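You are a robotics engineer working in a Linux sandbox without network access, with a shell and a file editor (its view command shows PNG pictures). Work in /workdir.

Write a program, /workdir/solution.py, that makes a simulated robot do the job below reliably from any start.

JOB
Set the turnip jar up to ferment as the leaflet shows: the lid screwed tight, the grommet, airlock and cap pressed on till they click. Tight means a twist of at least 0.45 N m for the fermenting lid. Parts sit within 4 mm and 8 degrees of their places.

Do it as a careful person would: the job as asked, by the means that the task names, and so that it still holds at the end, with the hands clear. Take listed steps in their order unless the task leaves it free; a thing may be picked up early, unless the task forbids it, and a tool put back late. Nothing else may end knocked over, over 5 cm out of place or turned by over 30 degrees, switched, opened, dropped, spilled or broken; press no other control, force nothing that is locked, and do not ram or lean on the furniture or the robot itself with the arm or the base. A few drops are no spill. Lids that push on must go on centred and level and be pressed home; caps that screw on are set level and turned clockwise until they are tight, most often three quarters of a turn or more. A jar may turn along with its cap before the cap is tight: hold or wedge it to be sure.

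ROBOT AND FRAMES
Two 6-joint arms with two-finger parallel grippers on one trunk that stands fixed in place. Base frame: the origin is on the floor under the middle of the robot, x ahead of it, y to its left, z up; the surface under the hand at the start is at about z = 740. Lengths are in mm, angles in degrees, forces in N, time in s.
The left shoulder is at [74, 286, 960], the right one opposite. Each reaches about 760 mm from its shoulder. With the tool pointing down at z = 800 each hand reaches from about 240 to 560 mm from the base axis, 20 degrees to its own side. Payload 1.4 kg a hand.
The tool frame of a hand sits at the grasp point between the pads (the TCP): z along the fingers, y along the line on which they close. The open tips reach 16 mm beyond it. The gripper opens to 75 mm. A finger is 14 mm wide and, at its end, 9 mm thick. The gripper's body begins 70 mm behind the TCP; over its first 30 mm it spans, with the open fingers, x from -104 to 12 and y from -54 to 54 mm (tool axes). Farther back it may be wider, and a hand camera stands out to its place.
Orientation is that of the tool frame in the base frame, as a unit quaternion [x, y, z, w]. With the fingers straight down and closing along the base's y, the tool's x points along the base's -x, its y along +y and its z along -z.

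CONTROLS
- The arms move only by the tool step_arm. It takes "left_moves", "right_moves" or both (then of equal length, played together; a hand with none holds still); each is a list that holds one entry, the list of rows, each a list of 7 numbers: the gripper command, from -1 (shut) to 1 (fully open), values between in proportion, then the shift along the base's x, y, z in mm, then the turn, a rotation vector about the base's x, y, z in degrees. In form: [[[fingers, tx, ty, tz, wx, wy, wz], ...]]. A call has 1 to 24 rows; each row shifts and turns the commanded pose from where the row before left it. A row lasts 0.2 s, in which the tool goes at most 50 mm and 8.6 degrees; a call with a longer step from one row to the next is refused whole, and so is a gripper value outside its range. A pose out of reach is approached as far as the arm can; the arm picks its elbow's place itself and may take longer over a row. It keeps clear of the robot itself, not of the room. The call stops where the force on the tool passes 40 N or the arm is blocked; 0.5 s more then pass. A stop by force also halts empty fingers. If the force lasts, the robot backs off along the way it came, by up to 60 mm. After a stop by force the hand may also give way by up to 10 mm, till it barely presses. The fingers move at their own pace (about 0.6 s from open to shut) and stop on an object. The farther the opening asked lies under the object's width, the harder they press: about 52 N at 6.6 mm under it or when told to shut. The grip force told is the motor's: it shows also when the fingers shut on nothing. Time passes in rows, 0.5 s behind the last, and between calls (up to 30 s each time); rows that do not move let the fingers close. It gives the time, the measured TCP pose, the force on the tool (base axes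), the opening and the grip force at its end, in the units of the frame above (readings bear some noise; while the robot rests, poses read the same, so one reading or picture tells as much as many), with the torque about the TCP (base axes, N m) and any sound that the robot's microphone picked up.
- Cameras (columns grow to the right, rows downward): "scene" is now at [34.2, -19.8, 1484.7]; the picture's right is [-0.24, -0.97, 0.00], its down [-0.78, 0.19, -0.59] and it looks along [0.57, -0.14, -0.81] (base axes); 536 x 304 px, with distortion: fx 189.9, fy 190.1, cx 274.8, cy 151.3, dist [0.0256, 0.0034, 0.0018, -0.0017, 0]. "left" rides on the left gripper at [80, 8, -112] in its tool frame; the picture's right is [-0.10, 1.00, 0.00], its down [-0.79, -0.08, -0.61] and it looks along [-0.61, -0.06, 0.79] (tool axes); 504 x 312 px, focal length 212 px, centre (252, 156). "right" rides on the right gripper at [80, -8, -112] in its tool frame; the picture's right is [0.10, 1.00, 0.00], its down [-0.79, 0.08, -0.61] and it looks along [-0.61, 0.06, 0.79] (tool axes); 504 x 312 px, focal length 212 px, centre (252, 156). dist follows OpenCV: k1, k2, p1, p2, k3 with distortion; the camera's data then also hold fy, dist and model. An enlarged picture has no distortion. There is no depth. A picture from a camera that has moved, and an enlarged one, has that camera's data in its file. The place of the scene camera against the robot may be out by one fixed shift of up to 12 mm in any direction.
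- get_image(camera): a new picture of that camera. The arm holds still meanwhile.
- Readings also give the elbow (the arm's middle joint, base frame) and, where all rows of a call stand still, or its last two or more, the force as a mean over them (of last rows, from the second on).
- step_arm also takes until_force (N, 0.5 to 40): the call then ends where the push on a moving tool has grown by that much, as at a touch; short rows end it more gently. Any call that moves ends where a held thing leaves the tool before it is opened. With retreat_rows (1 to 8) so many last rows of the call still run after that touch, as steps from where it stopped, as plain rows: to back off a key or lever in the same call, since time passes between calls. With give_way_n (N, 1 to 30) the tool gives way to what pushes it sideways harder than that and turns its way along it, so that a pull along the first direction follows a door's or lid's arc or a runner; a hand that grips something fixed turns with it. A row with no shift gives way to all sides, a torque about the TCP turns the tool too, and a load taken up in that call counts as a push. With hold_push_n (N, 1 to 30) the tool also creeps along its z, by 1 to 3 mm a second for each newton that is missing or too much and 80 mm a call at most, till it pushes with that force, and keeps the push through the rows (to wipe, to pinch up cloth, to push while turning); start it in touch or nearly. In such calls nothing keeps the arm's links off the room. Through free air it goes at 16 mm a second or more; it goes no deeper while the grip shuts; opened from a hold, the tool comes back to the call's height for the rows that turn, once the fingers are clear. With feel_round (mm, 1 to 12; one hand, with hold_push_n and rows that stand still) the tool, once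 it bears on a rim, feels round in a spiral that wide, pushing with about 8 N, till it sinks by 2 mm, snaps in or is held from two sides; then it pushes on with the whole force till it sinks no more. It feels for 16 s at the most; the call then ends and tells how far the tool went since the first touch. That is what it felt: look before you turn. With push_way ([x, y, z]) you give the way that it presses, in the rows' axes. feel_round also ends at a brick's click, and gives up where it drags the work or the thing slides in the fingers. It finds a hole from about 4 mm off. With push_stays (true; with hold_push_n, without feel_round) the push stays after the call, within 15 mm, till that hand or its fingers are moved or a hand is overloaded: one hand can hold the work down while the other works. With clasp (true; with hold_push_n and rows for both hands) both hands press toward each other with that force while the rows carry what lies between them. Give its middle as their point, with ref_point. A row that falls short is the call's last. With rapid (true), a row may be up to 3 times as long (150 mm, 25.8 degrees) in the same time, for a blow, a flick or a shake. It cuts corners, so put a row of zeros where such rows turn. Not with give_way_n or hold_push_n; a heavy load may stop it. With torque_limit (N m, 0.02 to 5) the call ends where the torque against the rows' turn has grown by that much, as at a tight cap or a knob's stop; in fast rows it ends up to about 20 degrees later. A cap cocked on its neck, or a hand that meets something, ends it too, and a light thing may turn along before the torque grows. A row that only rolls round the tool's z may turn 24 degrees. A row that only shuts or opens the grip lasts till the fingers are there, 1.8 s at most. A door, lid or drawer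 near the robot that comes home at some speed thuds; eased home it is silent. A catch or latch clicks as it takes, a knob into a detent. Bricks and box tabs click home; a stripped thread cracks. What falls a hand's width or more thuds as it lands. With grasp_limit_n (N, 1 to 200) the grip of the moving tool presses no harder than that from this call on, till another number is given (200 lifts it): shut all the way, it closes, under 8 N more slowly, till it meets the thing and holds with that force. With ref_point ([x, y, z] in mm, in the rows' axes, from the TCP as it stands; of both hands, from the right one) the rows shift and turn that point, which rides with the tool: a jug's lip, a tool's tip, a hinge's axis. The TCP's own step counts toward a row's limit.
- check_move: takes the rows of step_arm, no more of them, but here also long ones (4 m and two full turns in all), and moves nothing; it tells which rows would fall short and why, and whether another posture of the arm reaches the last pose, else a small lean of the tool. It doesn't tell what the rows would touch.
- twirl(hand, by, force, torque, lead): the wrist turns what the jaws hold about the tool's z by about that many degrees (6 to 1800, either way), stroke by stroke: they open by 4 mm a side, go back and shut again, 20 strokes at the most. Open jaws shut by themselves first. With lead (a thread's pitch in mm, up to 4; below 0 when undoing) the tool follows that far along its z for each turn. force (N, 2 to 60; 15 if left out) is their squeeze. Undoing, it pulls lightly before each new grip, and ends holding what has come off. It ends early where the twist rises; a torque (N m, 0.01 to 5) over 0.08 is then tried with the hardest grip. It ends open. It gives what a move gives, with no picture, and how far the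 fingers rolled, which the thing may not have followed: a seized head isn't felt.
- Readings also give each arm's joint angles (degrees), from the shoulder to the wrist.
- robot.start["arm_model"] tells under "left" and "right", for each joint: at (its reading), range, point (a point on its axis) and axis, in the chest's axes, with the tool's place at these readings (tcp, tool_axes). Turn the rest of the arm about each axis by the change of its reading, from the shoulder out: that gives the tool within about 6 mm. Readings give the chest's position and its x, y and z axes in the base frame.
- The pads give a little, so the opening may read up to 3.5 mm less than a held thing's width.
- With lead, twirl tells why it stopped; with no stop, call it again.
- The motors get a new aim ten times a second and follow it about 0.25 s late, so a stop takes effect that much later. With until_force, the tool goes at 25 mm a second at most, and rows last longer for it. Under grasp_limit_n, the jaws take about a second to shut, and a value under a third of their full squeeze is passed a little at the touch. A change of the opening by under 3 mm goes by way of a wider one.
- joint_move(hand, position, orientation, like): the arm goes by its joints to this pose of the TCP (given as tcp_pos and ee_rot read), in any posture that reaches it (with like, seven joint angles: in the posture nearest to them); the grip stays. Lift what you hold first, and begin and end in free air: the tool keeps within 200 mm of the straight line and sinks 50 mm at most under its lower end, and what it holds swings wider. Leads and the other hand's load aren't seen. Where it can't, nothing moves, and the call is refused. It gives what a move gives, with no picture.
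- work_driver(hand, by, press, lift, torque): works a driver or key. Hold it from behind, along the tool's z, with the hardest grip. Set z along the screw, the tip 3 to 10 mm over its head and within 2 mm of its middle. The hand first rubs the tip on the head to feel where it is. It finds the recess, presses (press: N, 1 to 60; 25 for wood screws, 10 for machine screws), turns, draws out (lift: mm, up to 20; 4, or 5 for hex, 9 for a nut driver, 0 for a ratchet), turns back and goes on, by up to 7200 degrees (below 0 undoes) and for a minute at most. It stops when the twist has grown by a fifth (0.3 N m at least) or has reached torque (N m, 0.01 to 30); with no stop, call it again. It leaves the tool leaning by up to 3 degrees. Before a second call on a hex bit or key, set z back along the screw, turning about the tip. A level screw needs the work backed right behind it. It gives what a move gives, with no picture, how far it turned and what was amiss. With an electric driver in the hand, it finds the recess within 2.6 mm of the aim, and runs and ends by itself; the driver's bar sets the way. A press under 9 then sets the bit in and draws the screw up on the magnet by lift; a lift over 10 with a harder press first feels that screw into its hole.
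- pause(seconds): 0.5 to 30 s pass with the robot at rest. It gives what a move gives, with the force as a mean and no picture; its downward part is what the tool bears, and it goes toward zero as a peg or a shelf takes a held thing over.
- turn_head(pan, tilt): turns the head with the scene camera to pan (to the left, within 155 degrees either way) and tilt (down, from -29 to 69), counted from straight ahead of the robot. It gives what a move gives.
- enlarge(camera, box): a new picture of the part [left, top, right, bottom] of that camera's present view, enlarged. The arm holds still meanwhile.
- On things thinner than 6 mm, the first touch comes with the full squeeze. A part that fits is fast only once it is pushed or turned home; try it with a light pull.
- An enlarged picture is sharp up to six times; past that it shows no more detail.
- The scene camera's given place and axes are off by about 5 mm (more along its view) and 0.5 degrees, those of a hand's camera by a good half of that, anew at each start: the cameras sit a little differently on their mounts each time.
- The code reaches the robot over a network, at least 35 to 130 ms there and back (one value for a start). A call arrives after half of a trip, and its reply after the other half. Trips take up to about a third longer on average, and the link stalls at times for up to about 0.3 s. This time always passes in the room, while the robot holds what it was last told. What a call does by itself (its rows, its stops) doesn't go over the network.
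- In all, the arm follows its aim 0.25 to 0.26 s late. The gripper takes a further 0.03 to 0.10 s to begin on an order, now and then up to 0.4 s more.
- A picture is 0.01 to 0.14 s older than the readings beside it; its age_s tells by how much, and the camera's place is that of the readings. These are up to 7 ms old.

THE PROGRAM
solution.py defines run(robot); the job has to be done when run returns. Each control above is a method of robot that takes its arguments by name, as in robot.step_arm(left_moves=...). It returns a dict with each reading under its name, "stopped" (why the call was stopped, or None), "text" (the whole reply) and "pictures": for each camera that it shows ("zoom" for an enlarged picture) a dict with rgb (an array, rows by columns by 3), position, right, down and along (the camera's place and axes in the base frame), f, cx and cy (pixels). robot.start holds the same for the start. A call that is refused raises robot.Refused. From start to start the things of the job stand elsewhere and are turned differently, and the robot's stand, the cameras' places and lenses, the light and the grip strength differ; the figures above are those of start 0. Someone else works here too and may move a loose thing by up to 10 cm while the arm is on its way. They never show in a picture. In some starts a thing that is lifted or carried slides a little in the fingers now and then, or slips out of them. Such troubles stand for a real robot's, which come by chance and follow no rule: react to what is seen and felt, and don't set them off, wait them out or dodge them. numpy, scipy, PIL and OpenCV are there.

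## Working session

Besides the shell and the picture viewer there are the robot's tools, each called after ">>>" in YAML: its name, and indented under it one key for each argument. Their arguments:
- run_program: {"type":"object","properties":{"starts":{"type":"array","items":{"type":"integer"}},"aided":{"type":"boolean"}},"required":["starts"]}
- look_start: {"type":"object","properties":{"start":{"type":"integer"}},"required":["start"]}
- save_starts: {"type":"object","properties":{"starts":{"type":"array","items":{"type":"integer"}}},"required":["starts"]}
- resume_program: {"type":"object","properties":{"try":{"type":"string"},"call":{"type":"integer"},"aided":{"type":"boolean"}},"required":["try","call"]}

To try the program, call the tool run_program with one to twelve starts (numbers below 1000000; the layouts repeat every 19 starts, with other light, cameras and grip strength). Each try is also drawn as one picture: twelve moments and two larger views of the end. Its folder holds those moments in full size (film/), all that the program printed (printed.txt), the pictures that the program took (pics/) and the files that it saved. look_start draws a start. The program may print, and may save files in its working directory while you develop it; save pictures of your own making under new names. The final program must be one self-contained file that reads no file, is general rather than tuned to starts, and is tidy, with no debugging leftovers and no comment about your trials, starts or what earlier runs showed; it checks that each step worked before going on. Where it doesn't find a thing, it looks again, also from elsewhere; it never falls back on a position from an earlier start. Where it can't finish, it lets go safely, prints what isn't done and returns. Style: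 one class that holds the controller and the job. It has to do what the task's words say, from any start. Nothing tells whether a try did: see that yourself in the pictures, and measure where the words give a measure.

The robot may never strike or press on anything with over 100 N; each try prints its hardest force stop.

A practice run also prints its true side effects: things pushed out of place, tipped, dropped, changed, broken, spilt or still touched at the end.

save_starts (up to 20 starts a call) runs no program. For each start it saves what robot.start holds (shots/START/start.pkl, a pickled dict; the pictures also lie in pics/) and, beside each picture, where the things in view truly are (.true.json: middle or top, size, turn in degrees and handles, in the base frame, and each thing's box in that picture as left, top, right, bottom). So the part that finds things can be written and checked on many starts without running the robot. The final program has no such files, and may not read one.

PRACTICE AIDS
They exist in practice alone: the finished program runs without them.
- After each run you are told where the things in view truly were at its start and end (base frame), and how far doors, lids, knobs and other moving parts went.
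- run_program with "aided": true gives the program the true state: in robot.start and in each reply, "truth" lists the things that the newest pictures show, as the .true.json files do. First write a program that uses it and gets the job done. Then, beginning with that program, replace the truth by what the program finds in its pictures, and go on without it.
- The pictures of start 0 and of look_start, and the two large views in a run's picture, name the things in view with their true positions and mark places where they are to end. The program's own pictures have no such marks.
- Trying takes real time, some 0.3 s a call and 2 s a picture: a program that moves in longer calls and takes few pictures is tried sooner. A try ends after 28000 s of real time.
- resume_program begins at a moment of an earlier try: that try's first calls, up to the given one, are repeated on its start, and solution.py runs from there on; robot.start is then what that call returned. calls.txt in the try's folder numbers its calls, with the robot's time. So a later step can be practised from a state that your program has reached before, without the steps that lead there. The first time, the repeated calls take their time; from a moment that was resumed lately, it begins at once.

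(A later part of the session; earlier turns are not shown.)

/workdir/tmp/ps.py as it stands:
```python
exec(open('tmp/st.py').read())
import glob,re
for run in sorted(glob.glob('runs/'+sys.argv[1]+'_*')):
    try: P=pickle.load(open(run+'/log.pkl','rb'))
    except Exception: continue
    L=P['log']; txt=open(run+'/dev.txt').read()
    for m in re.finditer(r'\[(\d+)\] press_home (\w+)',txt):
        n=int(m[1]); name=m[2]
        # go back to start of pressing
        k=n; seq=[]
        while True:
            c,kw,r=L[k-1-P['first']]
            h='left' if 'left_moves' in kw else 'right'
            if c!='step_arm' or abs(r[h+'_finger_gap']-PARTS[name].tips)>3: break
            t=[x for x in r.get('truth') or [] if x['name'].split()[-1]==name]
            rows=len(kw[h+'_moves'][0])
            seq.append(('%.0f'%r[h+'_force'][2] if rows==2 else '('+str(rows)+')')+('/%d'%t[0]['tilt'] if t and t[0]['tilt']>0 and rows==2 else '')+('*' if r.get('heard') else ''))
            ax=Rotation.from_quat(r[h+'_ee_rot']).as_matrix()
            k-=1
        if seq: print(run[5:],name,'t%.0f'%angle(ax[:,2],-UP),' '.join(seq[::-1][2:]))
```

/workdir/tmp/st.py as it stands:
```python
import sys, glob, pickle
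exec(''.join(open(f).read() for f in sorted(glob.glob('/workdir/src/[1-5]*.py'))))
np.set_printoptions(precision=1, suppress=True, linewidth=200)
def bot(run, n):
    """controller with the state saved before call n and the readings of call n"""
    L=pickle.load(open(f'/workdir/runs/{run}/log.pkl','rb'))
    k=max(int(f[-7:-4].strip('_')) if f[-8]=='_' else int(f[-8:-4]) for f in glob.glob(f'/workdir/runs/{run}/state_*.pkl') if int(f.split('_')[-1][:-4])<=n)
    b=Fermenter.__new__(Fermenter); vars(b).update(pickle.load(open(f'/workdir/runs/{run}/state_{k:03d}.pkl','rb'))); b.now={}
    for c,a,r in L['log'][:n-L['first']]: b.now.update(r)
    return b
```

```bash
cd /workdir; for s in 56 65 51 42; do echo == $s; awk '/step 8 cap/{p=1} p' runs/045_start$s/dev.txt | grep -v "inspect\|pick\|grasp" | sed 's/np.float64//g' | cut -c1-150 | head -60; done
```

```text
== 56
[493] --- step 8 cap 1066s cpu153
[508] load sc0.93/0.81 n1 gap 40.7 [ 8.1  0.6 13.7] phi26 [ 258.5 -262.8  785.1] T3.6 err[-2.5 -3.8 -1.9] T3 y-37
[508] onward right L2 a0 r0 tilt25 cost1.3 to hd40 
[511] sight lid sc0.86/0.86 [406.  -30.2 894.8] T0.7 err[ 0.  -4.2 -0.2] T0 y22
[514] load sc0.90/0.79 n1 gap 40.7 [ 7.6  0.4 13.6] phi26 [407.  -28.9 988.8] T1.1 err[ 2.  -4.9 -0.2] T2 y-67
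[515] refit cup sc0.79/0.74 [407.5 -30.6 939.3] T1.0 err[ 1.5 -4.6 -0.7] T0 y74 
[515] X poke [4. 0. 0.]
[519]   slide 14.3 [ 3.3 -0.   7.9] [-6.0, -3.9, 0.7] true [ 2.  0. 40.]
[520]   slide 6.4 [2.7 0.4 7.6] [-3.0, -1.7, 2.0] true [ 2.  0. 40.]
[521]   slide -9.0 [ 2.5  0.1 14.6] [0.0, -0.1, -1.9] true [ 2.  0. 46.]
[521] X poke [0. 4. 0.]
[525]   slide 15.2 [0.1 4.6 8.7] [-2.4, -3.3, 1.2] true [ 0.  4. 41.]
[526]   slide 7.2 [0.1 4.7 8.7] [-1.0, 1.2, 3.2] true [ 0.  4. 41.]
[527]   slide -9.0 [ 0.1  4.5 16.5] [0.8, 0.4, -1.4] true [ 0.  4. 48.]
[527] X poke [-4.  0.  0.]
[529]   slide 14.1 [-3.3  0.8  8.8] [-4.6, -4.1, 0.6] true [-4.  1. 41.]
[530]   slide 7.3 [-3.1  0.9  8.7] [-2.8, -1.6, 1.6] true [-4.  1. 41.]
[531]   slide -9.0 [-3.3  0.3 16.4] [0.9, 1.0, -1.3] true [-4.  1. 48.]
[531] X poke [-0. -4.  0.]
[534]   slide 13.3 [-0.2 -3.6  8.7] [-5.9, -3.7, 0.9] true [-2. -3. 41.]
[535]   slide 7.2 [ 0.5 -3.1  8.7] [-2.4, -0.6, 2.3] true [-2. -2. 41.]
[536]   slide -9.0 [ 0.4 -3.5 17.2] [1.0, 1.8, -0.8] true [-1. -3. 48.]
[536] X real
[539]   slide 15.0 [0.5 0.5 4.7] [-1.2, -0.6, 0.4] true [ 0.  0. 37.]
[540]   slide 3.2 [0.6 1.3 2. ] [-3.0, -2.4, 0.0] true [ 1.  0. 34.]
[540] enter True [0.8 1.5 2. ] 9.0
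[591] press_home cap high2.0 clicks 1 [('gro', 913.0, 0), ('cup', 940.0, 0), ('cap', 973.0, 0)]
[593] refit cup sc0.90/0.21 [406.9 -30.5 939.6] T0.9 err[ 0.9 -4.5 -0.4] T0 y73 
[593] confirm cap sc0.90/1.00 off [0.6 0.8 0.9] [407.8 -30.1 972.8] T0.9 err[ 1.8 -4.1 -0.2] T0 y-70
[593] RAISE step RuntimeError('the cap has not gone home') sc0.90/1.00
[593] >> Trouble: the cap has not gone home
[596] --- step 8 cap 1290s cpu163
[606] survey cap jar [406.  -30.2 813.9] 246 True
[619] load sc0.98/0.63 n1 gap 40.7 [-0.7 -0.8  8.2] phi30 [ 408.2  -28.3 1026.1] T0.9 err[ 2.2 -1.3  1.1] T0 y-69
[619] onward left L2 a0 r0 tilt30 cost0.2 to hd-40 
[621] sight lid sc0.87/0.84 [406.2 -27.4 897.2] T0.9 err[ 0.2 -1.4  2.2] T0 y22
[624] load sc0.97/0.63 n1 gap 40.7 [-0.9 -0.7  8.4] phi29 [407.5 -27.7 989.6] T1.0 err[ 0.5 -2.7  1.6] T2 y-68
[625] refit cup sc0.76/0.68 [405.5 -28.7 942.9] T1.9 err[-0.5 -2.7  2.9] T0 y73 
[625] X real
[629]   slide 13.2 [-0.2 -0.3  8.2] [-0.9, 0.5, 2.8] true [-2. -2. 43.]
[630]   slide 6.7 [-0.  -0.3  6.4] [-2.2, 2.1, 0.9] true [-2. -1. 41.]
[631]   slide -9.0 [-0.4 -0.1 14.9] [4.3, -2.7, 0.3] true [-2. -1. 48.]
[633]   slide 14.2 [0.8 0.3 4.9] [-3.0, 4.0, -0.6] true [ 0. -1. 40.]
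[634]   slide 3.4 [1.4 0.3 0. ] [-4.0, 3.9, -1.0] true [ 0. -1. 35.]
[634] enter True [1.5 0.2 0.1] 9.0
[640] HEARD snap [2.3, -2.2, 0.5]
[641] press_home cap high1.0 clicks 2 [('gro', 913.0, 0), ('cup', 940.0, 0), ('cap', 973.0, 0)]
[643] refit cup sc0.91/0.20 [405.  -29.1 943. ] T1.4 err[-1.  -3.1  3. ] T0 y72 
[643] confirm cap sc0.96/1.00 off [ 0.7 -0.6 -1.2] [406.5 -29.6 974.1] T0.9 err[ 0.5 -3.6  1.1] T0 y-69
[648] >> Not done: a joint of the airlock, which has sprung open
[648] END cpu168
== 65
[717] --- step 8 cap 1425s cpu113
[732] load sc0.86/0.69 n1 gap 40.7 [3.4 0.4 9.9] phi45 [ 535.8 -373.7  797.5] T0.6 err[ 1.8 -3.7 -0.5] T0 y44
[732] onward right L2 a0 r0 tilt45 cost0.6 to hd30 
[734] sight lid sc0.86/0.82 [609.6 -41.6 895.5] T0.6 err[3.6 0.4 0.5] T0 y-96
[737] load sc0.88/0.69 n1 gap 40.7 [ 3.4 -0.   9.9] phi45 [611.5 -43.1 987.6] T3.0 err[ 4.5 -1.1  0.6] T3 y83
[738] refit cup sc0.68/0.76 [611.3 -42.3 939.6] T1.8 err[ 5.3 -0.3 -0.4] T0 y51 
[738] X poke [4. 0. 0.]
[742]   slide 17.2 [5.1 0.5 8.4] [-8.6, -5.3, -1.1] true [ 5.  2. 42.]
[743]   slide 6.9 [5.5 0.9 8.5] [-3.1, -2.1, 3.3] true [ 5.  2. 42.]
[744]   slide -9.0 [ 7.   1.6 17.8] [2.5, 1.3, -1.2] true [ 7.  3. 48.]
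[744] X poke [0. 4. 0.]
[748]   slide 18.9 [-0.   4.3  8.3] [-8.1, -3.9, -0.4] true [ 0.  5. 42.]
[749]   slide 6.8 [0.4 4.6 8.2] [-8.1, -3.6, 1.0] true [ 0.  5. 42.]
[750]   slide -9.0 [ 0.4  5.  11.6] [2.9, 1.3, -0.8] true [ 0.  5. 42.]
[750] X poke [-4.  0.  0.]
[754]   slide 14.3 [-3.8 -1.1  8.1] [-6.2, -4.2, -0.9] true [-4.  0. 41.]
[755]   slide 6.6 [-3.8 -0.8  8.1] [-3.0, 0.1, 1.0] true [-4.  0. 41.]
[756]   slide -9.0 [-4.  -1.1 15. ] [1.3, 0.7, -1.6] true [-4.  0. 45.]
[756] X poke [-0. -4.  0.]
[760]   slide 8.5 [-0.3 -5.2  8.3] [-8.3, -3.1, -1.3] true [-1. -4. 41.]
[761]   slide 6.8 [-0.  -4.9  8.4] [-4.4, -1.9, 1.3] true [ 0. -3. 41.]
[762]   slide -9.0 [-0.6 -4.8 23.8] [6.4, 2.3, 0.2] true [-1. -4. 54.]
[762] X real
[765]   slide 16.3 [0.  0.4 0.3] [-6.7, -3.3, 1.4] true [ 0.  1. 33.]
[765] enter True [0.1 0.4 0.4] 9.0
[771] HEARD snap [-3.0, -0.5, -2.2]
[772] press_home cap high1.0 clicks 2 [('gro', 915.0, 0), ('cup', 941.0, 0), ('cap', 975.0, 0)]
[774] refit cup sc0.81/0.14 [611.7 -42.2 939.6] T1.6 err[ 5.7 -0.2 -1.4] T0 y51 
[774] confirm cap sc0.93/1.00 off [2.  0.9 3.9] [612.7 -42.2 975.8] T0.6 err[ 6.7 -0.2  0.8] T0 y85
[779] >> Not done: a joint of the airlock, which has sprung open
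[779] END cpu118
== 51
[460] --- step 8 cap 979s cpu79
[478] load sc0.99/0.75 n1 gap 40.9 [-2.3 -0.2 14. ] phi-30 [583.6 -12.6 781.7] T0.7 err[ 1.6 -1.6 -0.3] T1 y-77
[478] onward right L2 a0 r0 tilt-30 cost9.3 to hd120 STOPOVER [317.5   0.  747. ] [0. 0. 1.]
[482] load sc0.99/0.74 n1 gap 40.9 [-2.4  0.6 14. ] phi-30 [310.9   2.6 771.3] T1.3 err[-2.1 -4.4  1.3] T1 y134
[486] --- step 8 cap 1059s cpu99
[502] load sc0.92/0.68 n1 gap 40.9 [3.5 0.  9.7] phi35 [319.    3.8 789. ] T0.5 err[-0.  -2.2  1. ] T0 y134
[502] onward left L2 a0 r0 tilt35 cost0.2 to hd-30 
[504] sight lid sc0.89/0.88 [483.8   8.5 895.2] T0.2 err[ 0.8 -2.5  0.2] T0 y84
[507] load sc0.89/0.69 n1 gap 40.9 [ 3.3 -0.2  9.6] phi35 [484.2   8.  989.7] T0.9 err[ 1.2 -2.   0.7] T1 y154
[508] refit cup sc0.76/0.77 [483.7   8.2 939.9] T0.7 err[ 0.7 -2.8 -0.1] T0 y173 
[508] X poke [4. 0. 0.]
[512]   slide 12.4 [ 6.1 -0.6  9.6] [-0.9, 0.2, 1.5] true [ 5. -1. 42.]
[513]   slide 8.1 [ 6.2 -0.2  8.7] [-3.3, 2.8, 1.6] true [ 5. -1. 41.]
[514]   slide -9.0 [ 5.5  0.4 19.2] [0.9, -1.0, -1.6] true [ 4. -1. 50.]
[514] X poke [0. 4. 0.]
[518]   slide 16.0 [1.  3.5 8.6] [-4.4, 2.3, -0.4] true [ 1.  4. 41.]
[519]   slide 7.1 [1.  3.1 8.6] [-0.1, -0.7, 3.7] true [ 1.  4. 41.]
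[520]   slide -9.0 [ 1.3  3.8 17.7] [4.0, -2.5, 1.2] true [ 0.  4. 48.]
[520] X poke [-4.  0.  0.]
[524]   slide 7.3 [-4.6  0.9  9. ] [-0.9, 0.9, 1.4] true [-5.  1. 41.]
[525]   slide 7.5 [-5.1  0.2  8.6] [1.1, -0.4, 1.8] true [-5.  1. 40.]
[526]   slide -9.0 [-5.2  0.6 16.7] [0.7, -0.9, -3.0] true [-5.  1. 47.]
[526] X poke [-0. -4.  0.]
[529]   slide 15.1 [ 0.  -3.2 10. ] [-3.4, 2.1, 1.8] true [-1. -4. 42.]
[530]   slide 8.5 [ 0.1 -3.6 10.2] [0.1, -0.3, 4.8] true [-1. -4. 42.]
[531]   slide -9.0 [ 0.3 -2.6 16.3] [2.8, -2.3, -0.9] true [-1. -3. 46.]
[531] X real
[535]   slide 12.0 [0.  0.5 6.9] [-1.0, 0.5, 1.2] true [-1.  0. 39.]
[536]   slide 5.5 [0.1 0.6 6.6] [0.7, -0.9, 2.0] true [-1.  0. 38.]
[537]   slide -9.0 [-0.4  0.3 12.7] [1.4, -1.6, -1.2] true [-1.  0. 43.]
[541]   slide 11.6 [0.2 0.3 2.5] [-4.1, 3.0, -0.6] true [-1.  0. 34.]
[541] enter True [0.4 0.2 2.5] 9.0
[548] HEARD snap [2.2, -0.3, 1.2]
[549] press_home cap high2.5 clicks 3 [('gro', 914.0, 0), ('cup', 940.0, 0), ('cap', 973.0, 0)]
[551] refit cup sc0.96/0.15 [482.9   8.7 939.9] T0.1 err[-0.1 -2.3 -0.1] T0 y173 
[551] confirm cap sc0.93/1.00 off [ 0.2 -0.3  1.6] [483.7   8.2 973.8] T0.1 err[ 0.7 -2.8  0.8] T0 y157
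[556] >> The jar is set up.
[556] END cpu105
== 42
[550] --- step 8 cap 1167s cpu140
[565] load sc0.93/0.70 n1 gap 40.8 [ 2.6  0.2 11.9] phi40 [ 539.1 -470.6  790. ] T0.6 err[-2.9 -6.6 -2. ] T0 y-172
[565] onward right L2 a0 r0 tilt40 cost0.5 to hd30 
[567] sight lid sc0.87/0.89 [572.3 -56.  893.8] T0.4 err[-0.7 -1.  -1.2] T0 y47
[570] load sc0.89/0.72 n1 gap 40.8 [ 2.2  0.8 12.1] phi41 [571.2 -57.6 980.5] T1.7 err[ 0.2 -1.6 -0.5] T2 y-122
[571] refit cup sc0.93/0.48 [573.1 -57.1 939.4] T0.8 err[ 0.1 -2.1 -0.6] T0 y-29 
[573] load sc0.90/0.70 n1 gap 40.8 [ 2.   0.4 11.8] phi40 [574.1 -57.9 999.4] T1.5 err[ 1.1 -2.9 -0.6] T1 y-123
[574] refit cup sc0.76/0.92 [573.8 -57.6 938.3] T1.7 err[ 0.8 -2.6 -1.7] T0 y-29 
[574] X poke [4. 0. 0.]
[578]   slide 15.7 [ 5.5 -1.1  8.5] [-7.5, -3.5, 1.0] true [ 4. -2. 42.]
[579]   slide 7.0 [ 5.7 -0.9  8.5] [-5.5, -1.8, 1.6] true [ 5. -1. 42.]
[580]   slide -9.0 [ 5.2 -1.5 19.5] [4.3, 2.2, 0.7] true [ 4. -2. 50.]
[580] X poke [0. 4. 0.]
[584]   slide 17.8 [0.3 4.8 8.5] [-7.6, -4.6, -0.5] true [ 0.  2. 41.]
[585]   slide 7.0 [1.4 5.3 8.6] [-4.7, -2.0, 2.4] true [ 1.  3. 42.]
[586]   slide -9.0 [ 1.7  4.8 12.4] [2.3, 0.6, -0.9] true [ 1.  3. 42.]
[586] X poke [-4.  0.  0.]
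[589]   slide 15.1 [-4.3 -0.1  7.7] [-7.4, -2.6, -0.1] true [-6.  0. 41.]
[590]   slide 6.3 [-3.5  0.6  7.8] [-7.3, -3.0, 0.9] true [-5.  1. 41.]
[591]   slide -9.0 [-3.3 -0.2 17.8] [6.6, 3.8, 1.5] true [-5.  0. 48.]
[591] X poke [-0. -4.  0.]
[594]   slide 15.7 [-0.3 -4.1  8.1] [-5.6, -2.2, -1.4] true [-1. -6. 41.]
[595]   slide 6.7 [-0.2 -3.8  8. ] [-3.9, -2.4, 1.3] true [-1. -6. 41.]
[596]   slide -9.0 [ 0.2 -4.8 15.8] [3.0, 1.0, -2.6] true [-1. -6. 46.]
[596] X real
[600]   slide 20.3 [0.4 0.8 6.8] [-5.7, -3.1, 1.1] true [ 0. -1. 40.]
[601]   slide 5.4 [-0.   1.   2.2] [-0.7, -0.1, 1.9] true [ 0. -1. 35.]
[601] enter True [0.1 1.  2.3] 9.0
[612] HEARD snap [-4.4, -1.5, -2.2]
[613] press_home cap high2.3 clicks 3 [('gro', 914.0, 0), ('cup', 940.0, 0), ('cap', 973.0, 0)]
[615] refit cup sc0.99/0.13 [573.1 -56.8 938.3] T1.3 err[ 0.1 -1.8 -1.7] T0 y-29 
[615] confirm cap sc0.94/1.00 off [0.7 1.5 1.1] [573.8 -56.8 971.7] T0.5 err[ 1.8 -0.8 -1.3] T0 y-123
[620] >> The jar is set up.
[620] END cpu145
```

```bash
cd /workdir && for s in 56 65; do echo == $s; awk '/step 5 grommet/{p=1} /step 8 cap/{p=0} p' runs/045_start$s/dev.txt | grep -v "inspect\|pick\|grasp\|stroke\|survey\|hold\|step 5" | sed 's/np.float64//g' | cut -c1-150 | tail -42; done; python tmp/ps.py 045
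```

```text
== 56
[267] refit lid sc0.82/1.00 [409.5 -33.1 897.8] T1.4 err[ 0.5 -4.1 -1.2] T0 y102 
[282] refit lid sc0.84/1.00 [409.1 -32.7 896.5] T1.3 err[ 0.1 -3.7 -0.5] T0 y-8 
[297] refit lid sc0.80/1.00 [408.6 -31.6 895.3] T1.5 err[-0.4 -2.6 -0.7] T0 y-117 
[309] sight lid sc0.87/0.97 [408.5 -31.1 893.3] T0.9 err[ 0.5 -3.1 -1.7] T0 y135
[323] refit lid sc0.83/0.98 [407.3 -29.9 897.8] T1.0 err[-0.7 -1.9  2.8] T0 y135 
[333] sight lid sc0.82/0.92 [404.6 -28.6 897.4] T0.9 err[ 0.6 -1.6  2.4] T0 y25
[347] handle gap 11.8 [('jar', 815.0, 69.0), ('lid', 895.0, 25.0)]
[352] refit lid sc0.85/1.00 [405.1 -28.7 897.5] T0.9 err[ 0.1 -2.7  2.5] T0 y25 
[380] load sc0.86/0.78 n1 gap 24.5 [ 9.4  0.5 12.6] phi79 [ 566.3 -353.8  788.4] T61.1 err[ 0.3 -4.8 -3.6] T61 y126
[380] onward right L11 a0 r0 tilt80 cost8.8 to hd-42 STOPOVER [ 439.5 -288.   759.3] [ 0.6 -0.6  0.5]
[382] load sc0.87/0.78 n1 gap 24.5 [ 9.2  0.4 13.2] phi80 [ 438.9 -288.5  789.7] T60.3 err[ 0.9 -4.5 -4.3] T60 y85
[402] load sc0.93/0.80 n1 gap 24.9 [ 8.9  0.6 14.5] phi45 [ 433.7 -283.3  799.1] T60.3 err[-2.3 -4.3 -1.9] T60 y91
[402] onward right L11 a0 r0 tilt45 cost1.1 to hd40 
[404] sight lid sc0.88/1.00 [406.1 -28.7 894.2] T0.6 err[ 0.1 -2.7 -0.8] T0 y22
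[407] load sc0.91/0.80 n1 gap 24.8 [ 8.5  0.3 14.4] phi45 [404.7 -29.4 932.1] T1.4 err[ 1.7 -2.4 -0.9] T2 y-171
[408] refit lid sc0.83/0.91 [407.  -28.3 894.5] T0.9 err[ 1.  -2.3 -0.5] T0 y22 
[411] enter True [ 0.7 -0.9  1.2] 10.5
[423] HEARD snap [1.8, 0.6, 5.6]
[424] press_home grommet high1.2 clicks 1 [('gro', 914.0, 0)]
[426] refit lid sc0.92/0.35 [407.2 -28.4 893.9] T0.9 err[ 1.2 -2.4 -1.1] T0 y22 
[426] confirm grommet sc0.86/0.87 off [ 0.2 -0.2 -0.2] [407.4 -28.6 912.4] T0.9 err[ 1.4 -2.6 -1.6] T0 y-171
[426] --- step 6 cup 923s cpu142
[441] load sc0.82/0.61 n1 gap 34.9 [ 1.8  0.6 13.1] phi28 [269.6  20.5 822. ] T2.1 err[-1.4 -1.5  1. ] T2 y115
[441] onward right L6 a0 r0 tilt30 cost0.6 to hd40 
[443] sight lid sc0.84/0.82 [408.3 -31.2 893.9] T1.2 err[ 2.3 -5.2 -1.1] T0 y22
[446] load sc0.80/0.59 n1 gap 34.9 [ 2.1  0.3 12.5] phi30 [407.9 -31.8 966. ] T2.3 err[ 1.9 -4.8 -1. ] T2 y75
[447] refit lid sc0.84/0.76 [406.8 -30.3 894.1] T1.0 err[ 0.8 -4.3 -0.9] T0 y22 
[449] enter True [-0.  -0.2 14.2] 19.0
[459] HEARD snap, pop [3.2, 2.5, 5.7]
[460] press_home cup high14.2 clicks 1 [('gro', 914.0, 0), ('cup', 940.0, 0)]
[462] refit lid sc0.76/0.41 [406.6 -29.5 894. ] T1.1 err[ 0.6 -3.5 -1. ] T0 y22 
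[462] confirm cup sc0.83/0.98 off [ 0.7 -0.4 -1.1] [407.3 -29.9 937.9] T1.0 err[ 1.3 -3.9 -2.1] T0 y74
[462] --- step 7 bell 998s cpu147
[467] vantage left [526.3  36.1 887.6]
[468] hollow 0.13 end [0. 0. 1.] at 44
[480] load sc0.96/0.70 n1 gap 19.8 [10.5 -1.  18.7] phi35 [557.  -14.5 793.9] T1.4 err[-1.  -2.5  0.9] T1 y-116
[480] onward left L13 a0 r0 tilt35 cost0.5 to hd-40 
[482] sight lid sc0.87/0.92 [404.7 -29.5 897. ] T0.8 err[-1.3 -3.5  2. ] T0 y22
[485] load sc0.96/0.70 n1 gap 19.8 [10.6 -0.9 18.3] phi34 [405.1 -28.8 999.1] T0.1 err[ 2.1 -0.8  2.1] T1 y-106
[486] refit cup sc0.78/0.87 [407.3 -27.4 941.1] T1.3 err[ 1.3 -1.4  1.1] T0 y74 
[493] refit cup sc0.82/0.76 [407.  -27.9 941.2] T1.1 err[ 1.  -1.9  1.2] T0 y74 
[493] confirm bell sc0.79/0.89 off [ 0.2 -1.1 -0.7] [407.2 -28.7 952. ] T0.8 err[ 2.2 -2.7  1. ] T0 y-106
== 65
[472] refit lid sc0.79/0.97 [615.8 -28.9 898.9] T1.0 err[3.8 0.1 1.9] T0 y82 
[502] handle gap 12.6 [('jar', 816.0, -53.0), ('lid', 897.0, 45.0)]
[507] refit lid sc0.80/0.97 [610.1 -37.5 898.7] T1.1 err[ 4.1 -2.5  1.7] T1 y45 
[524] refit lid sc0.80/1.00 [611.3 -37.2 897.7] T0.8 err[ 4.3 -1.2  1.7] T0 y15 
[539] refit lid sc0.79/1.00 [610.6 -37.1 897.5] T0.9 err[ 3.6 -1.1  1.5] T0 y-13 
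[555] refit lid sc0.80/1.00 [611.1 -39.3 897.3] T0.9 err[ 4.1 -2.3  2.3] T0 y-42 
[564] STOPPED stopped in row 2 (right hand): the arm was blocked; the commanded pose is now the measured one
[585] handle gap 12.3 [('jar', 815.0, -66.0), ('lid', 896.0, -72.0)]
[590] refit lid sc0.83/1.00 [610.1 -42.1 897.1] T0.8 err[ 4.1 -1.1  2.1] T0 y-72 
[624] load sc0.93/0.79 n1 gap 24.8 [ 6.7  0.  15. ] phi44 [400.2 -68.5 798. ] T0.5 err[ 1.2 -1.5  1. ] T1 y-17
[624] onward right L11 a0 r0 tilt45 cost0.6 to hd30 
[626] sight lid sc0.87/0.92 [610. -43. 895.] T0.9 err[ 4. -1. -0.] T0 y-96
[629] load sc0.93/0.79 n1 gap 24.8 [ 6.7 -0.1 15.3] phi44 [611.5 -41.9 933.6] T0.4 err[ 5.5 -2.9  0.6] T0 y-26
[630] refit lid sc0.85/0.90 [610.6 -45.1 895.7] T0.7 err[ 4.6 -3.1  0.7] T0 y-96 
[633] enter True [0.  1.3 5.5] 10.5
[647] HEARD snap [-1.8, 0.2, 3.4]
[648] press_home grommet high5.5 clicks 1 [('gro', 914.0, 0)]
[650] refit lid sc0.91/0.36 [610.4 -42.4 895.6] T0.8 err[ 4.4 -0.4  0.6] T0 y-96 
[650] confirm grommet sc0.91/0.86 off [ 0.3 -0.1 -0.4] [610.7 -42.5 913.9] T0.7 err[ 4.7 -0.5 -0.1] T0 y-26
[650] --- step 6 cup 1270s cpu102
[665] load sc0.62/0.62 n6 gap 35.1 [5.5 0.2 8.4] phi44 [ 378.6 -209.2  823.3] T6.0 err[-2.4 -3.2  1.3] T1 y42
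[665] onward right L6 a0 r0 tilt45 cost1.3 to hd30 
[667] sight lid sc0.87/0.89 [609.7 -42.8 894.5] T0.8 err[ 3.7 -0.8 -0.5] T0 y-96
[670] load sc0.70/0.64 n6 gap 35.1 [ 6.8 -0.1  8.3] phi45 [608.9 -44.2 966.2] T0.3 err[ 2.9 -5.2  2.2] T6 y52
[671] refit lid sc0.80/0.62 [611.1 -44.9 895.9] T0.7 err[ 5.1 -2.9  0.9] T0 y-96 
[675]   lean 3.0 2.5 [-0.6 -0.2 -7.5] [1.2, 1.4, 1.4] [610.4 -45.1 950.7] T0.8 err[ 2.4 -5.1  0.7] T6 y52
[675] enter True [-0.6 -0.2  9.7] 19.0
[684] HEARD snap [8.5, 3.9, 5.7]
[685] press_home cup high9.7 clicks 2 [('gro', 914.0, 0), ('cup', 940.0, 0)]
[687] refit lid sc0.67/0.21 [611.9 -41.3 896.1] T0.6 err[5.9 0.7 1.1] T0 y-96 
[687] confirm cup sc0.74/0.75 off [ 1.2  1.2 -0.7] [612.8 -41.4 940.4] T1.3 err[6.8 0.6 0.4] T0 y52
[687] --- step 7 bell 1360s cpu107
[692] vantage right [ 514.4 -125.6  844.4]
[693] hollow 0.12 end [ 0. -0.  1.] at 44
[704] load sc0.90/0.69 n1 gap 19.7 [10.4  0.5 15.6] phi50 [ 530.1 -123.8  804.1] T0.6 err[ 2.1 -2.8  0.1] T0 y-35
[704] onward right L13 a0 r0 tilt50 cost1.0 to hd30 
[706] sight lid sc0.88/0.89 [609.9 -43.7 895.3] T0.6 err[ 3.9 -1.7  0.3] T0 y-96
[709] load sc0.82/0.70 n1 gap 19.7 [ 9.7  0.2 17.2] phi54 [611.7 -42.3 995.7] T4.3 err[ 6.7 -1.3 -0.3] T1 y-15
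[710] refit cup sc0.69/0.81 [610.8 -43.4 939.9] T1.1 err[ 4.8 -1.4 -0.1] T0 y52 
[715] HEARD pop [1.9, 0.6, 0.5]
[717] refit cup sc0.76/0.58 [612.3 -43.4 939. ] T3.4 err[ 6.3 -1.4 -1. ] T0 y51 
[717] confirm bell sc0.87/0.71 off [ 0.3  3.  -0.8] [612.1 -40.9 949.7] T0.8 err[ 7.1 -0.9 -1.3] T0 y-16
045_start42 grommet t43 (12) (7) 1 2 4 3 7* (3)
045_start42 cup t46 (13) 1 2 2/1 4/1 5* (3)
045_start42 cap t45 (11) (7) 3 2 4 (10)* (3)
045_start51 grommet t30 (12) (12) (10) 0 0 1/1 1/1 2/1 3* (3)
045_start51 cup t37 (11) (16) 0/1 4/1 8* (3)
045_start51 cap t37 (11) (9)* (3)
045_start56 grommet t44 (7) 1 1 3/1 3/1 5/1 6* (3)
045_start56 cup t30 (16) 3 5/1 6* (3)
045_start56 cap t26 (9) 3 1 3/1 (10) (10) (10) (10) (3) (11) (8) 2 2 2 3 (10) (10) (10) (10) (3) (12) (7) -0 1 3 0 4/1 (10) (10) (10) (10) (3) (11) (9) 2/1 1/1 3/1 3/1 7/1 5/2 4/3 (10) (10) (10) (10) (3)
045_start56 cap t29 (7)* (3)
045_start65 grommet t46 (13) (12) (10) 1 3 2 3 3/1 3* (3)
045_start65 cup t46 (12) (13) (16)* (3)
045_start65 cap t48 (7)* (3)
```

```bash
cd /workdir && cat tmp/tl.py; python tmp/tl.py 045_start65 709 717 grommet,cup,bell; python tmp/tl.py 045_start56 447 461 grommet,cup; sed -n 1,75p src/20_shapes.py
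```

```text
"""tl.py RUN a b names: timeline of calls with tool poses and true places"""
exec(open('tmp/st.py').read())
run,a,b=sys.argv[1],int(sys.argv[2]),int(sys.argv[3]); names=sys.argv[4].split(',')
P=pickle.load(open(f'runs/{run}/log.pkl','rb')); L=P['log']; B=bot(run,a)
for n in range(a,b+1):
    c,k,r=L[n-1-P['first']]; B.now.update(r)
    t=[]
    for x in r.get('truth') or []:
        nm=x['name'].split()[-1]
        if nm in names: t.append(f"{nm[:3]}{np.array(x['centre'])+(21.5*level(x['yaw']) if nm=='jar' else 0)}T{x['tilt']}y{x['yaw']:.0f}")
    if c=='step_arm':
        h='left' if 'left_moves' in k else 'right'; T=B.tool(h)
        print(n,h[0],len(k[h+'_moves'][0]),T.at,'hd%.0f t%.0f'%(heading_of(T.axes[:,2]-T.axes[:,0]),angle(T.axes[:,2],-UP)),'g',B.gap(h),np.array(r[h+'_force']),r.get('heard') or '',*t)
    elif len(sys.argv)>5: print(n,c,*t)
711 r 17 [ 604.1  -48.2 1012.4] hd30 t55 g 19.7 [-0.1 -0.5 -0.9]  bel[604. -41. 994.]T4y-15 gro[606. -42. 914.]T0y-26 cup[606. -42. 940.]T0y52
712 r 17 [604.1 -48.2 997.5] hd30 t56 g 19.7 [ 0.4  0.1 -1.5]  bel[606. -42. 980.]T5y-15 gro[606. -42. 914.]T0y-26 cup[606. -42. 940.]T0y52
713 r 11 [603.4 -48.7 997.6] hd30 t55 g 19.7 [4.3 1.  1.2]  bel[604. -41. 980.]T5y-15 gro[606. -42. 914.]T0y-26 cup[606. -42. 940.]T0y52
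714 r 11 [603.8 -50.3 989. ] hd30 t55 g 19.8 [-0.7  0.9  0. ]  bel[604. -43. 971.]T4y-15 gro[606. -42. 914.]T0y-26 cup[606. -42. 940.]T0y52
715 r 3 [603.9 -49.4 990.5] hd30 t55 g 34.7 [1.9 0.6 0.5] pop bel[605. -40. 951.]T0y-16 gro[606. -42. 913.]T0y-27 cup[606. -42. 940.]T0y51
716 r 13 [ 605.2  -49.3 1041.3] hd30 t55 g 34.7 [-4.2 -0.9 -1.8]  bel[605. -40. 951.]T0y-16 gro[606. -42. 913.]T0y-27 cup[606. -42. 940.]T0y51
448 r 13 [403.7 -32.6 973.3] hd40 t30 g 34.9 [ 0.5 -0.2 -0.5]  gro[406. -26. 914.]T0y-171 cup[405. -26. 962.]T1y76
449 r 13 [403.5 -32.5 965.4] hd40 t31 g 34.9 [-2.  -2.3 -1.6]  gro[406. -26. 914.]T0y-171 cup[405. -26. 955.]T1y75
450 r 3 [403.8 -32.7 965.6] hd40 t31 g 34.9 [-0.4 -0.4 -0.7]  gro[406. -26. 914.]T0y-171 cup[405. -26. 955.]T1y75
451 r 3 [403.9 -32.8 965.7] hd40 t31 g 49.9 [-1.6 -0.6 -0.7]  gro[406. -26. 914.]T0y-171 cup[406. -26. 941.]T0y75
452 r 24 [ 403.2  -32.5 1016. ] hd40 t31 g 49.9 [-3.8 -4.9 -3.4]  gro[406. -26. 914.]T0y-171 cup[406. -26. 941.]T0y75
453 r 4 [ 404.3  -33.1 1016.4] hd40 t31 g 49.9 [-0.2  0.8  1. ]  gro[406. -26. 914.]T0y-171 cup[406. -26. 941.]T0y75
454 r 3 [ 404.1  -32.6 1016.4] hd40 t31 g 26.7 [-3.3 -2.1 -2.5]  gro[406. -26. 914.]T0y-171 cup[406. -26. 941.]T0y75
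455 r 13 [ 404.   -31.5 1008.8] hd40 t30 g 26.7 [-0.9 -1.7 -0.5]  gro[406. -26. 914.]T0y-171 cup[406. -26. 941.]T0y75
456 r 16 [403.7 -30.7 991.9] hd40 t30 g 26.7 [2.6 2.2 2.3]  gro[406. -26. 914.]T0y-171 cup[406. -26. 941.]T0y74
457 r 2 [403.3 -30.4 991.6] hd40 t30 g 26.7 [1.5 0.2 3.2]  gro[406. -26. 914.]T0y-171 cup[406. -26. 941.]T0y74
458 r 2 [403.7 -29.9 990.5] hd40 t30 g 26.7 [3.1 3.2 5.4]  gro[406. -26. 914.]T0y-171 cup[406. -25. 941.]T1y74
459 r 2 [403.4 -30.8 989.8] hd40 t30 g 26.7 [3.2 2.5 5.7] snap, pop gro[406. -26. 913.]T0y-171 cup[406. -26. 940.]T0y74
460 r 3 [403.3 -30.1 990. ] hd40 t30 g 26.7 [-0.7 -1.2 -0.6]  gro[406. -26. 914.]T0y-171 cup[406. -26. 940.]T0y74
461 r 12 [ 403.2  -30.6 1029.1] hd40 t30 g 26.7 [-2.6 -1.  -2.2]  gro[406. -26. 913.]T0y-171 cup[406. -26. 940.]T0y74

# ---------------------------------------------------------------- the parts

def shape(outline, creases=(), gloss=0.4, tint=None):
    """A solid of revolution from its half section (radius, height), with its middle as origin.

    Creases are the corners of the section that show as edges inside the silhouette. A clear part
    has a tint: the mix of tone channels that grows where the part lies in front of something.
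    """
    section = np.array(outline, float)
    height = section[:, 1].max()
    section[:, 1] -= height / 2
    return Data(section=section, creases=creases, gloss=gloss, tint=tint, clear=tint is not None, height=height,
                radius=section[:, 0].max())


SHAPES = {
    'jar': shape([(0, 0), (48, 0), (52, 4), (52, 118.5), (44, 130), (44, 150), (0, 150)], tint=(0, -1, -0.6)),
    'turnips': shape([(0, 0), (44.5, 0), (44.5, 94), (0, 94)]),
    'follower': shape([(0, 0), (36.2, 0), (37.5, 1.4), (37.5, 2.2), (6, 3.4), (6, 44.8), (3.9, 47.8), (0, 47.8)]),
    'weight': shape([(8.5, 0), (25.2, 0), (27, 1.7), (27, 11.6), (25.2, 13.8), (8.5, 13.8), (7, 12.4), (7, 1.4)],
                    (3, 4, 5, 6)),
    'gasket': shape([(35.2, 0), (38.2, 0), (38.4, 7), (45, 7), (45, 9.7), (35.2, 9.7)], (4, 5)),
    'lid': shape([(47.3, 0), (50, 0), (50, 19.8), (26, 19.8), (26, 35.8), (9, 35.8), (9, 17), (47.3, 17)],
                 (0, 1, 2, 3, 4, 5)),
    'grommet': shape([(5.1, 0), (6.4, 0), (8.3, 2.4), (8.3, 10.5), (13, 10.5), (13, 21.3), (6.4, 21.3), (5.3, 20.2)],
                     (0, 4, 5, 6, 7)),
    'cup': shape([(0, 0), (4.4, 0), (4.8, 1.5), (4.8, 19), (16.6, 19), (17.8, 20.6), (17.8, 68), (0, 68)], (6,),
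                 tint=(0, -1, -0.4)),
    'bell': shape([(9.5, 0), (10.5, 0), (10.5, 33.1), (9.6, 34), (0, 34), (0, 32), (9.5, 32)], (0, 1, 2)),
    'cap': shape([(19, 0), (21, 0), (21, 12.9), (20.1, 14), (0, 14), (0, 12), (19, 12)], (0, 1, 2)),
}

# Height of each part's middle over the jar's foot, once it is in its place.
SEATS = {'jar': 75.0, 'turnips': 53.0, 'follower': 122.0, 'weight': 109.0, 'gasket': 148.0, 'lid': 155.0,
         'grommet': 173.7, 'cup': 200.0, 'bell': 211.5, 'cap': 232.3}


def likeness(name, tone):
    """How much each pixel has the colour of a part, from 0 to 1.

    A tone is lightness, red over green and blue over green, as logs relative to the table top.
    """
    light, u, v = tone[..., 0], tone[..., 1], tone[..., 2]
    if name == 'turnips':
        return ramp(u, 0.15, 0.4) * ramp(v - 0.2 * u, -0.05, 0.05)
    if name == 'follower':
        return ramp(-u - v, 0.3, 0.6) * ramp(-u, 0.12, 0.25)
    if name == 'weight':
        return ramp(u + 0.6 * v, 0.06, 0.13) * ramp(u, 0.58, 0.45) * ramp(v, 0.25, 0.15) * ramp(light, -0.1, -0.25)
    if name == 'gasket':
        return ramp(u, 0.25, 0.4) * ramp(v + 0.25 * u, 0.04, -0.08)
    if name == 'cap':
        return ramp(u, 0.35, 0.6) * ramp(v - 0.35 * u, 0.07, -0.03) * ramp(v + 0.25 * u, -0.03, 0.07)
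    if name == 'bell':
        return ramp(v - u, 0.4, 0.75)
    if name == 'cup':
        return ramp(-u, 0.14, 0.22) * ramp(v, 0.0, 0.12) * ramp(light, -1.4, -1.1)
    if name == 'grommet':
        return ramp(light, -0.95, -1.35) * ramp(np.hypot(u + 0.1, v - 0.17), 0.45, 0.3)
    if name == 'lid':
        return ramp(np.hypot(u + 0.08, v - 0.14), 0.2, 0.12) * ramp(light, -0.9, -0.5)
    return ramp(-u - 0.6 * v, 0.0, 0.15)


def first_hit(body, origin, rays):
    """Distance along each ray to a solid of revolution, all in the solid's own frame."""
    (r0, z0), (r1, z1) = body.section.T[:, :, None], np.roll(body.section, -1, 0).T[:, :, None]
    z1 = np.where(abs(z1 - z0) < 1e-3, z0 + 1e-3, z1)
    slope = (r1 - r0) / (z1 - z0)
    here = r0 + slope * (origin[2] - z0)
    rate = slope * rays[:, 2]
    a = rays[:, 0] ** 2 + rays[:, 1] ** 2 - rate ** 2
    b = rays[:, :2] @ origin[:2] - here * rate
    c = origin[:2] @ origin[:2] - here ** 2
```

```bash
cd /workdir && grep -l "pop" runs/*/dev.txt | tr '\n' ' '; echo; grep -c pop runs/*/dev.txt | grep -v ":0" | tr '\n' ' '; ls -tr tmp/x*.py
```

```text
runs/023_start6/dev.txt runs/024_start11/dev.txt runs/024_start13/dev.txt runs/024_start6/dev.txt runs/027_start6/dev.txt runs/031_start9/dev.txt runs/036_start46/dev.txt runs/040_start55/dev.txt runs/043_start37/dev.txt runs/045_start56/dev.txt runs/045_start65/dev.txt 
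runs/023_start6/dev.txt:1 runs/024_start11/dev.txt:21 runs/024_start13/dev.txt:12 runs/024_start6/dev.txt:15 runs/027_start6/dev.txt:5 runs/031_start9/dev.txt:1 runs/036_start46/dev.txt:1 runs/040_start55/dev.txt:1 runs/043_start37/dev.txt:1 runs/045_start56/dev.txt:1 runs/045_start65/dev.txt:1 tmp/xlib.py
tmp/x1.py
tmp/xg.py
tmp/xc.py
tmp/x.py
tmp/xm.py
tmp/xs.py
tmp/xp.py
```

```bash
cd /workdir && cat tmp/x1.py | head -70; for r in 024_start6 027_start6; do echo == $r; grep -B2 -A1 "pop" runs/$r/dev.txt | sed 's/np.float64//g' | cut -c1-130 | head -64; done; grep -B4 pop runs/031_start9/dev.txt runs/040_start55/dev.txt runs/023_start6/dev.txt -h | cut -c1-150
```

```text
def experiment(b):
    b.things = []; b.edge = 200
    def go(hand, q): b.sweep(hand, [q]); b.arms[hand].parked = False
    for h in SIDES: go(h, inverse(h, np.array([290, 375 * SIDES[h], 1100]), tool(12 * SIDES[h], 35)))
    b.call('turn_head', pan=0, tilt=45); b.snap('scene')
    out = []
    for at, heading, tilt, gap in (((400, 0, 1080), 0, 45, 75), ((400, -30, 1100), -90, 30, 75), ((430, 40, 1100), -20, 5, 75), ((400, 0, 1080), -30, 90, 75)):
        q = inverse('left', np.array(at, float), tool(heading, tilt))
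        if not np.isfinite(strain(q)): say('skip', at, q); continue
        go('left', q); b.open('left', gap); b.play('left', b.tremble('left', q[None]))
        t = b.tool('left'); pts = t.at + hand_balls(75)[:, :3] @ t.axes.T
        p = b.snap('scene', np.vstack([pts + 50, pts - 50]))
        p['position'] = p['position'] + b.base_of('scene').at
        out.append((p, b.joints('left')))
    pickle.dump(out, open('hand.pkl', 'wb'))
== 024_start6
[360] refit lid sc0.84/0.70 [415.3   7.2 896.1] T0.7 err[ 0.3 -2.8  1.1] T0 y-160 
[362] enter True [ 0.5 -0.4 11.6] 19.0
[366] HEARD snap, pop [0.5, 0.8, 6.7]
[373] press_home True [ 0.1 -0.6  0.2] clicks 1 [('gro', 914.0, 1), ('cup', 940.0, 1)]
--
[428] enter True [-0.7 -0.4  4.9] 12.0
[434] HEARD snap [2.1, 1.9, 14.1]
[435] HEARD pop, snap [0.3, 0.1, 14.7]
[436] HEARD pop [2.0, 1.7, 17.9]
[438] HEARD snap [4.6, 3.4, 3.5]
--
[445] refit cap sc0.91/1.00 [416.    6.  972.8] T0.8 err[ 2.  -3.   0.8] T0 y-30 
[447] grasp cap gap 40.8 [-0.1  0.9  3.6] [4.1, 3.0, 1.3]
[454] HEARD pop [2.6, 1.2, 15.9]
[457] HEARD snap [-1.6, -0.6, 1.6]
--
[463] refit cap sc0.91/1.00 [415.9   5.9 972.9] T0.8 err[ 1.9 -4.1  0.9] T0 y-30 
[465] grasp cap gap 41.1 [ 1.1 -1.  -2.5] [-0.5, -0.9, -0.4]
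[472] HEARD pop [-2.1, -1.0, 14.9]
[475] HEARD snap [-2.6, -0.2, 1.7]
--
[481] refit cap sc0.91/1.00 [415.7   6.3 973. ] T0.8 err[ 0.7 -2.7  1. ] T0 y-30 
[483] grasp cap gap 41.0 [-1.4 -1.9  0.3] [-1.7, -0.9, 0.2]
[490] HEARD pop [-1.2, -2.0, 12.0]
[493] HEARD snap [3.4, 2.7, 5.5]
--
[499] refit cap sc0.91/1.00 [415.    6.9 972.8] T0.8 err[ 1.  -2.1  0.8] T0 y-30 
[501] grasp cap gap 41.1 [ 0.6 -1.6  1. ] [1.5, 0.9, 1.3]
[508] HEARD pop [0.7, -0.6, 14.4]
[511] HEARD snap [-3.5, -1.4, -0.4]
--
[517] refit cap sc0.91/1.00 [415.    6.9 972.7] T0.8 err[ 1.  -2.1  0.7] T0 y-30 
[519] grasp cap gap 40.9 [-0.1  0.8 -1.5] [0.5, 0.4, 0.0]
[526] HEARD pop [0.8, 0.3, 15.8]
[529] HEARD snap [-1.8, -0.2, 2.6]
--
[535] refit cap sc0.91/1.00 [415.7   6.4 972.9] T0.9 err[ 1.7 -2.6  0.9] T0 y-30 
[537] grasp cap gap 41.0 [-0.1  0.4 -0.1] [-0.9, -0.1, -0.3]
[544] HEARD pop [-0.6, -0.7, 13.6]
[547] HEARD snap [-0.4, -0.6, 0.9]
--
[583] refit cap sc0.91/1.00 [415.5   6.5 973.1] T0.8 err[ 1.5 -2.5  1.1] T0 y-30 
[585] grasp cap gap 40.8 [1.5 1.4 3.8] [1.0, 0.0, 0.6]
[593] HEARD pop [0.2, -0.3, 16.1]
[595] HEARD snap [-1.4, -1.3, -0.3]
--
[751] refit cap sc0.90/1.00 [415.2   6.7 972.9] T0.8 err[ 1.2 -2.3  0.9] T0 y-29 
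[753] grasp cap gap 41.1 [-0.  -0.  -3.4] [0.5, 0.0, -0.5]
[761] HEARD pop [-0.7, 0.1, 17.5]
[763] HEARD snap [0.3, 1.6, 3.3]
--
[799] refit cap sc0.91/1.00 [415.1   6.5 972.8] T0.8 err[ 1.1 -2.5  0.8] T0 y-30 
[801] grasp cap gap 40.9 [-0.3 -1.2 -1. ] [0.8, 0.7, 0.5]
[809] HEARD pop [-2.1, -2.4, 16.1]
[811] HEARD snap [3.4, 4.7, 3.5]
--
[817] refit cap sc0.90/1.00 [415.4   6.3 973. ] T0.8 err[ 1.4 -2.7  1. ] T0 y-30 
[819] grasp cap gap 40.8 [0.4 0.6 1.5] [4.0, 3.3, 2.5]
[827] HEARD pop [-0.4, 0.0, 17.7]
[829] HEARD snap [1.9, 1.9, 3.8]
--
[835] refit cap sc0.90/1.00 [415.5   6.2 972.9] T0.8 err[ 1.5 -2.8  0.9] T0 y-30 
[837] grasp cap gap 40.7 [-0.5 -0.5 -1.2] [2.5, 2.3, 0.6]
[844] HEARD pop [1.5, 1.7, 15.5]
== 027_start6
[483] HEARD snap [-1.2, -1.0, -0.2]
[484] tips on cap go914 cp940 cp973 [ 0.5 -0.8  3.9] [3.0, 2.1, 4.9] [-0.03, 0.03, -0.02]
[495] HEARD pop [0.6, 0.1, 12.0]
[495] F11 go914 cp940 cp973 [-0.  -1.8  1.8] [0.6, 0.1, 12.0] [-0.04, -0.11, 0.0]
[496] HEARD pop [2.4, 0.9, 16.4]
[496] F12 go913 cp940 cp973 [ 0.4 -2.6  1.2] [2.4, 0.9, 16.4] [-0.09, -0.07, -0.01]
--
[520] F5 go914 cp940 cp974 [0.4 0.1 2.8] [-0.5, -1.7, 6.7] [0.0, -0.09, -0.01]
[521] F6 go914 cp940 cp973 [-0.2  0.2  2.4] [-1.9, -1.9, 6.3] [0.01, -0.12, 0.02]
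[528] HEARD pop [-2.3, -0.9, 12.2]
[528] F13 go913 cp940 cp973 [ 0.4 -2.3  1. ] [-2.3, -0.9, 12.2] [0.01, -0.14, -0.02]
[532] HEARD snap [-0.5, -0.2, 19.7]
[532] F17 go913 cp940 cp973 [-1.3 -3.  -0.1] [-0.5, -0.2, 19.7] [-0.07, -0.14, -0.02]
[533] HEARD pop [-1.0, 0.3, 20.4]
[533] F18 go913 cp940 cp973 [-1.2 -3.6 -0.8] [-1.0, 0.3, 20.4] [-0.08, -0.16, -0.02]
--
[552] grasp cap gap 41.0 [-0.2 -0.3  2.3] [1.5, 0.6, -0.3]
[552] == pull
[555] HEARD pop [0.4, 0.5, -3.2]
[555] F-6 go914 cp941 cp986/3 [ 4.7  3.7 13.4] [0.4, 0.5, -3.2] [-0.04, 0.06, -0.05]
[451] --- step 7 bell 904s cpu113
[455] vantage left [518.4  76.1 910.9]
[456] hollow 0.00 end [0. 0. 1.] at 34
[456] inspect bell sc0.93/1.00 [523.   28.  756.7] T0.0 err[ 0.  -8.  -0.3] T0 y1
[458] HEARD pop, pop [3.7, 0.8, 3.0]
--
[525] X f7.0 21.45985533322317 -4.273148547537093 [('gro', [443.0, -72.0, 917.0], 13), ('cup', [448.0, -68.0, 943.0], 14)] ('jar', 816.0, -122.0)
[526] X f7.5 26.60601926895041 -3.044827094294293 [('gro', [446.0, -69.0, 918.0], 15), ('cup', [451.0, -65.0, 944.0], 15)] ('jar', 816.0, -122.0)
[527] X f8.0 30.073188185469746 -3.2913407611591707 [('gro', [448.0, -67.0, 919.0], 17), ('cup', [454.0, -62.0, 944.0], 17)] ('jar', 817.0, -122.0)
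[528] X f8.5 37.018715164495056 -3.064177772475912 [('gro', [453.0, -64.0, 920.0], 19), ('cup', [459.0, -58.0, 945.0], 19)] ('jar', 817.0, -122.0)
[530] HEARD pop [-2.9, 2.2, -1.0]
--
[400] sight lid sc0.87/0.77 [409.8  11.1 896. ] T0.9 err[-0.2 -0.9  1. ] T0 y-165
[403] load sc0.86/0.62 n1 gap 34.9 [ 7.2  0.1 13.8] phi33 [412.3   9.7 968.3] T0.3 err[ 2.3 -1.3  0.3] T1 y-43
[404] refit lid sc0.77/0.67 [410.8   9.5 895.9] T0.7 err[ 0.8 -2.5  0.9] T0 y-165 
[408] enter True [ 0.4  0.1 13.4] 19.0
[409] HEARD snap, pop
```

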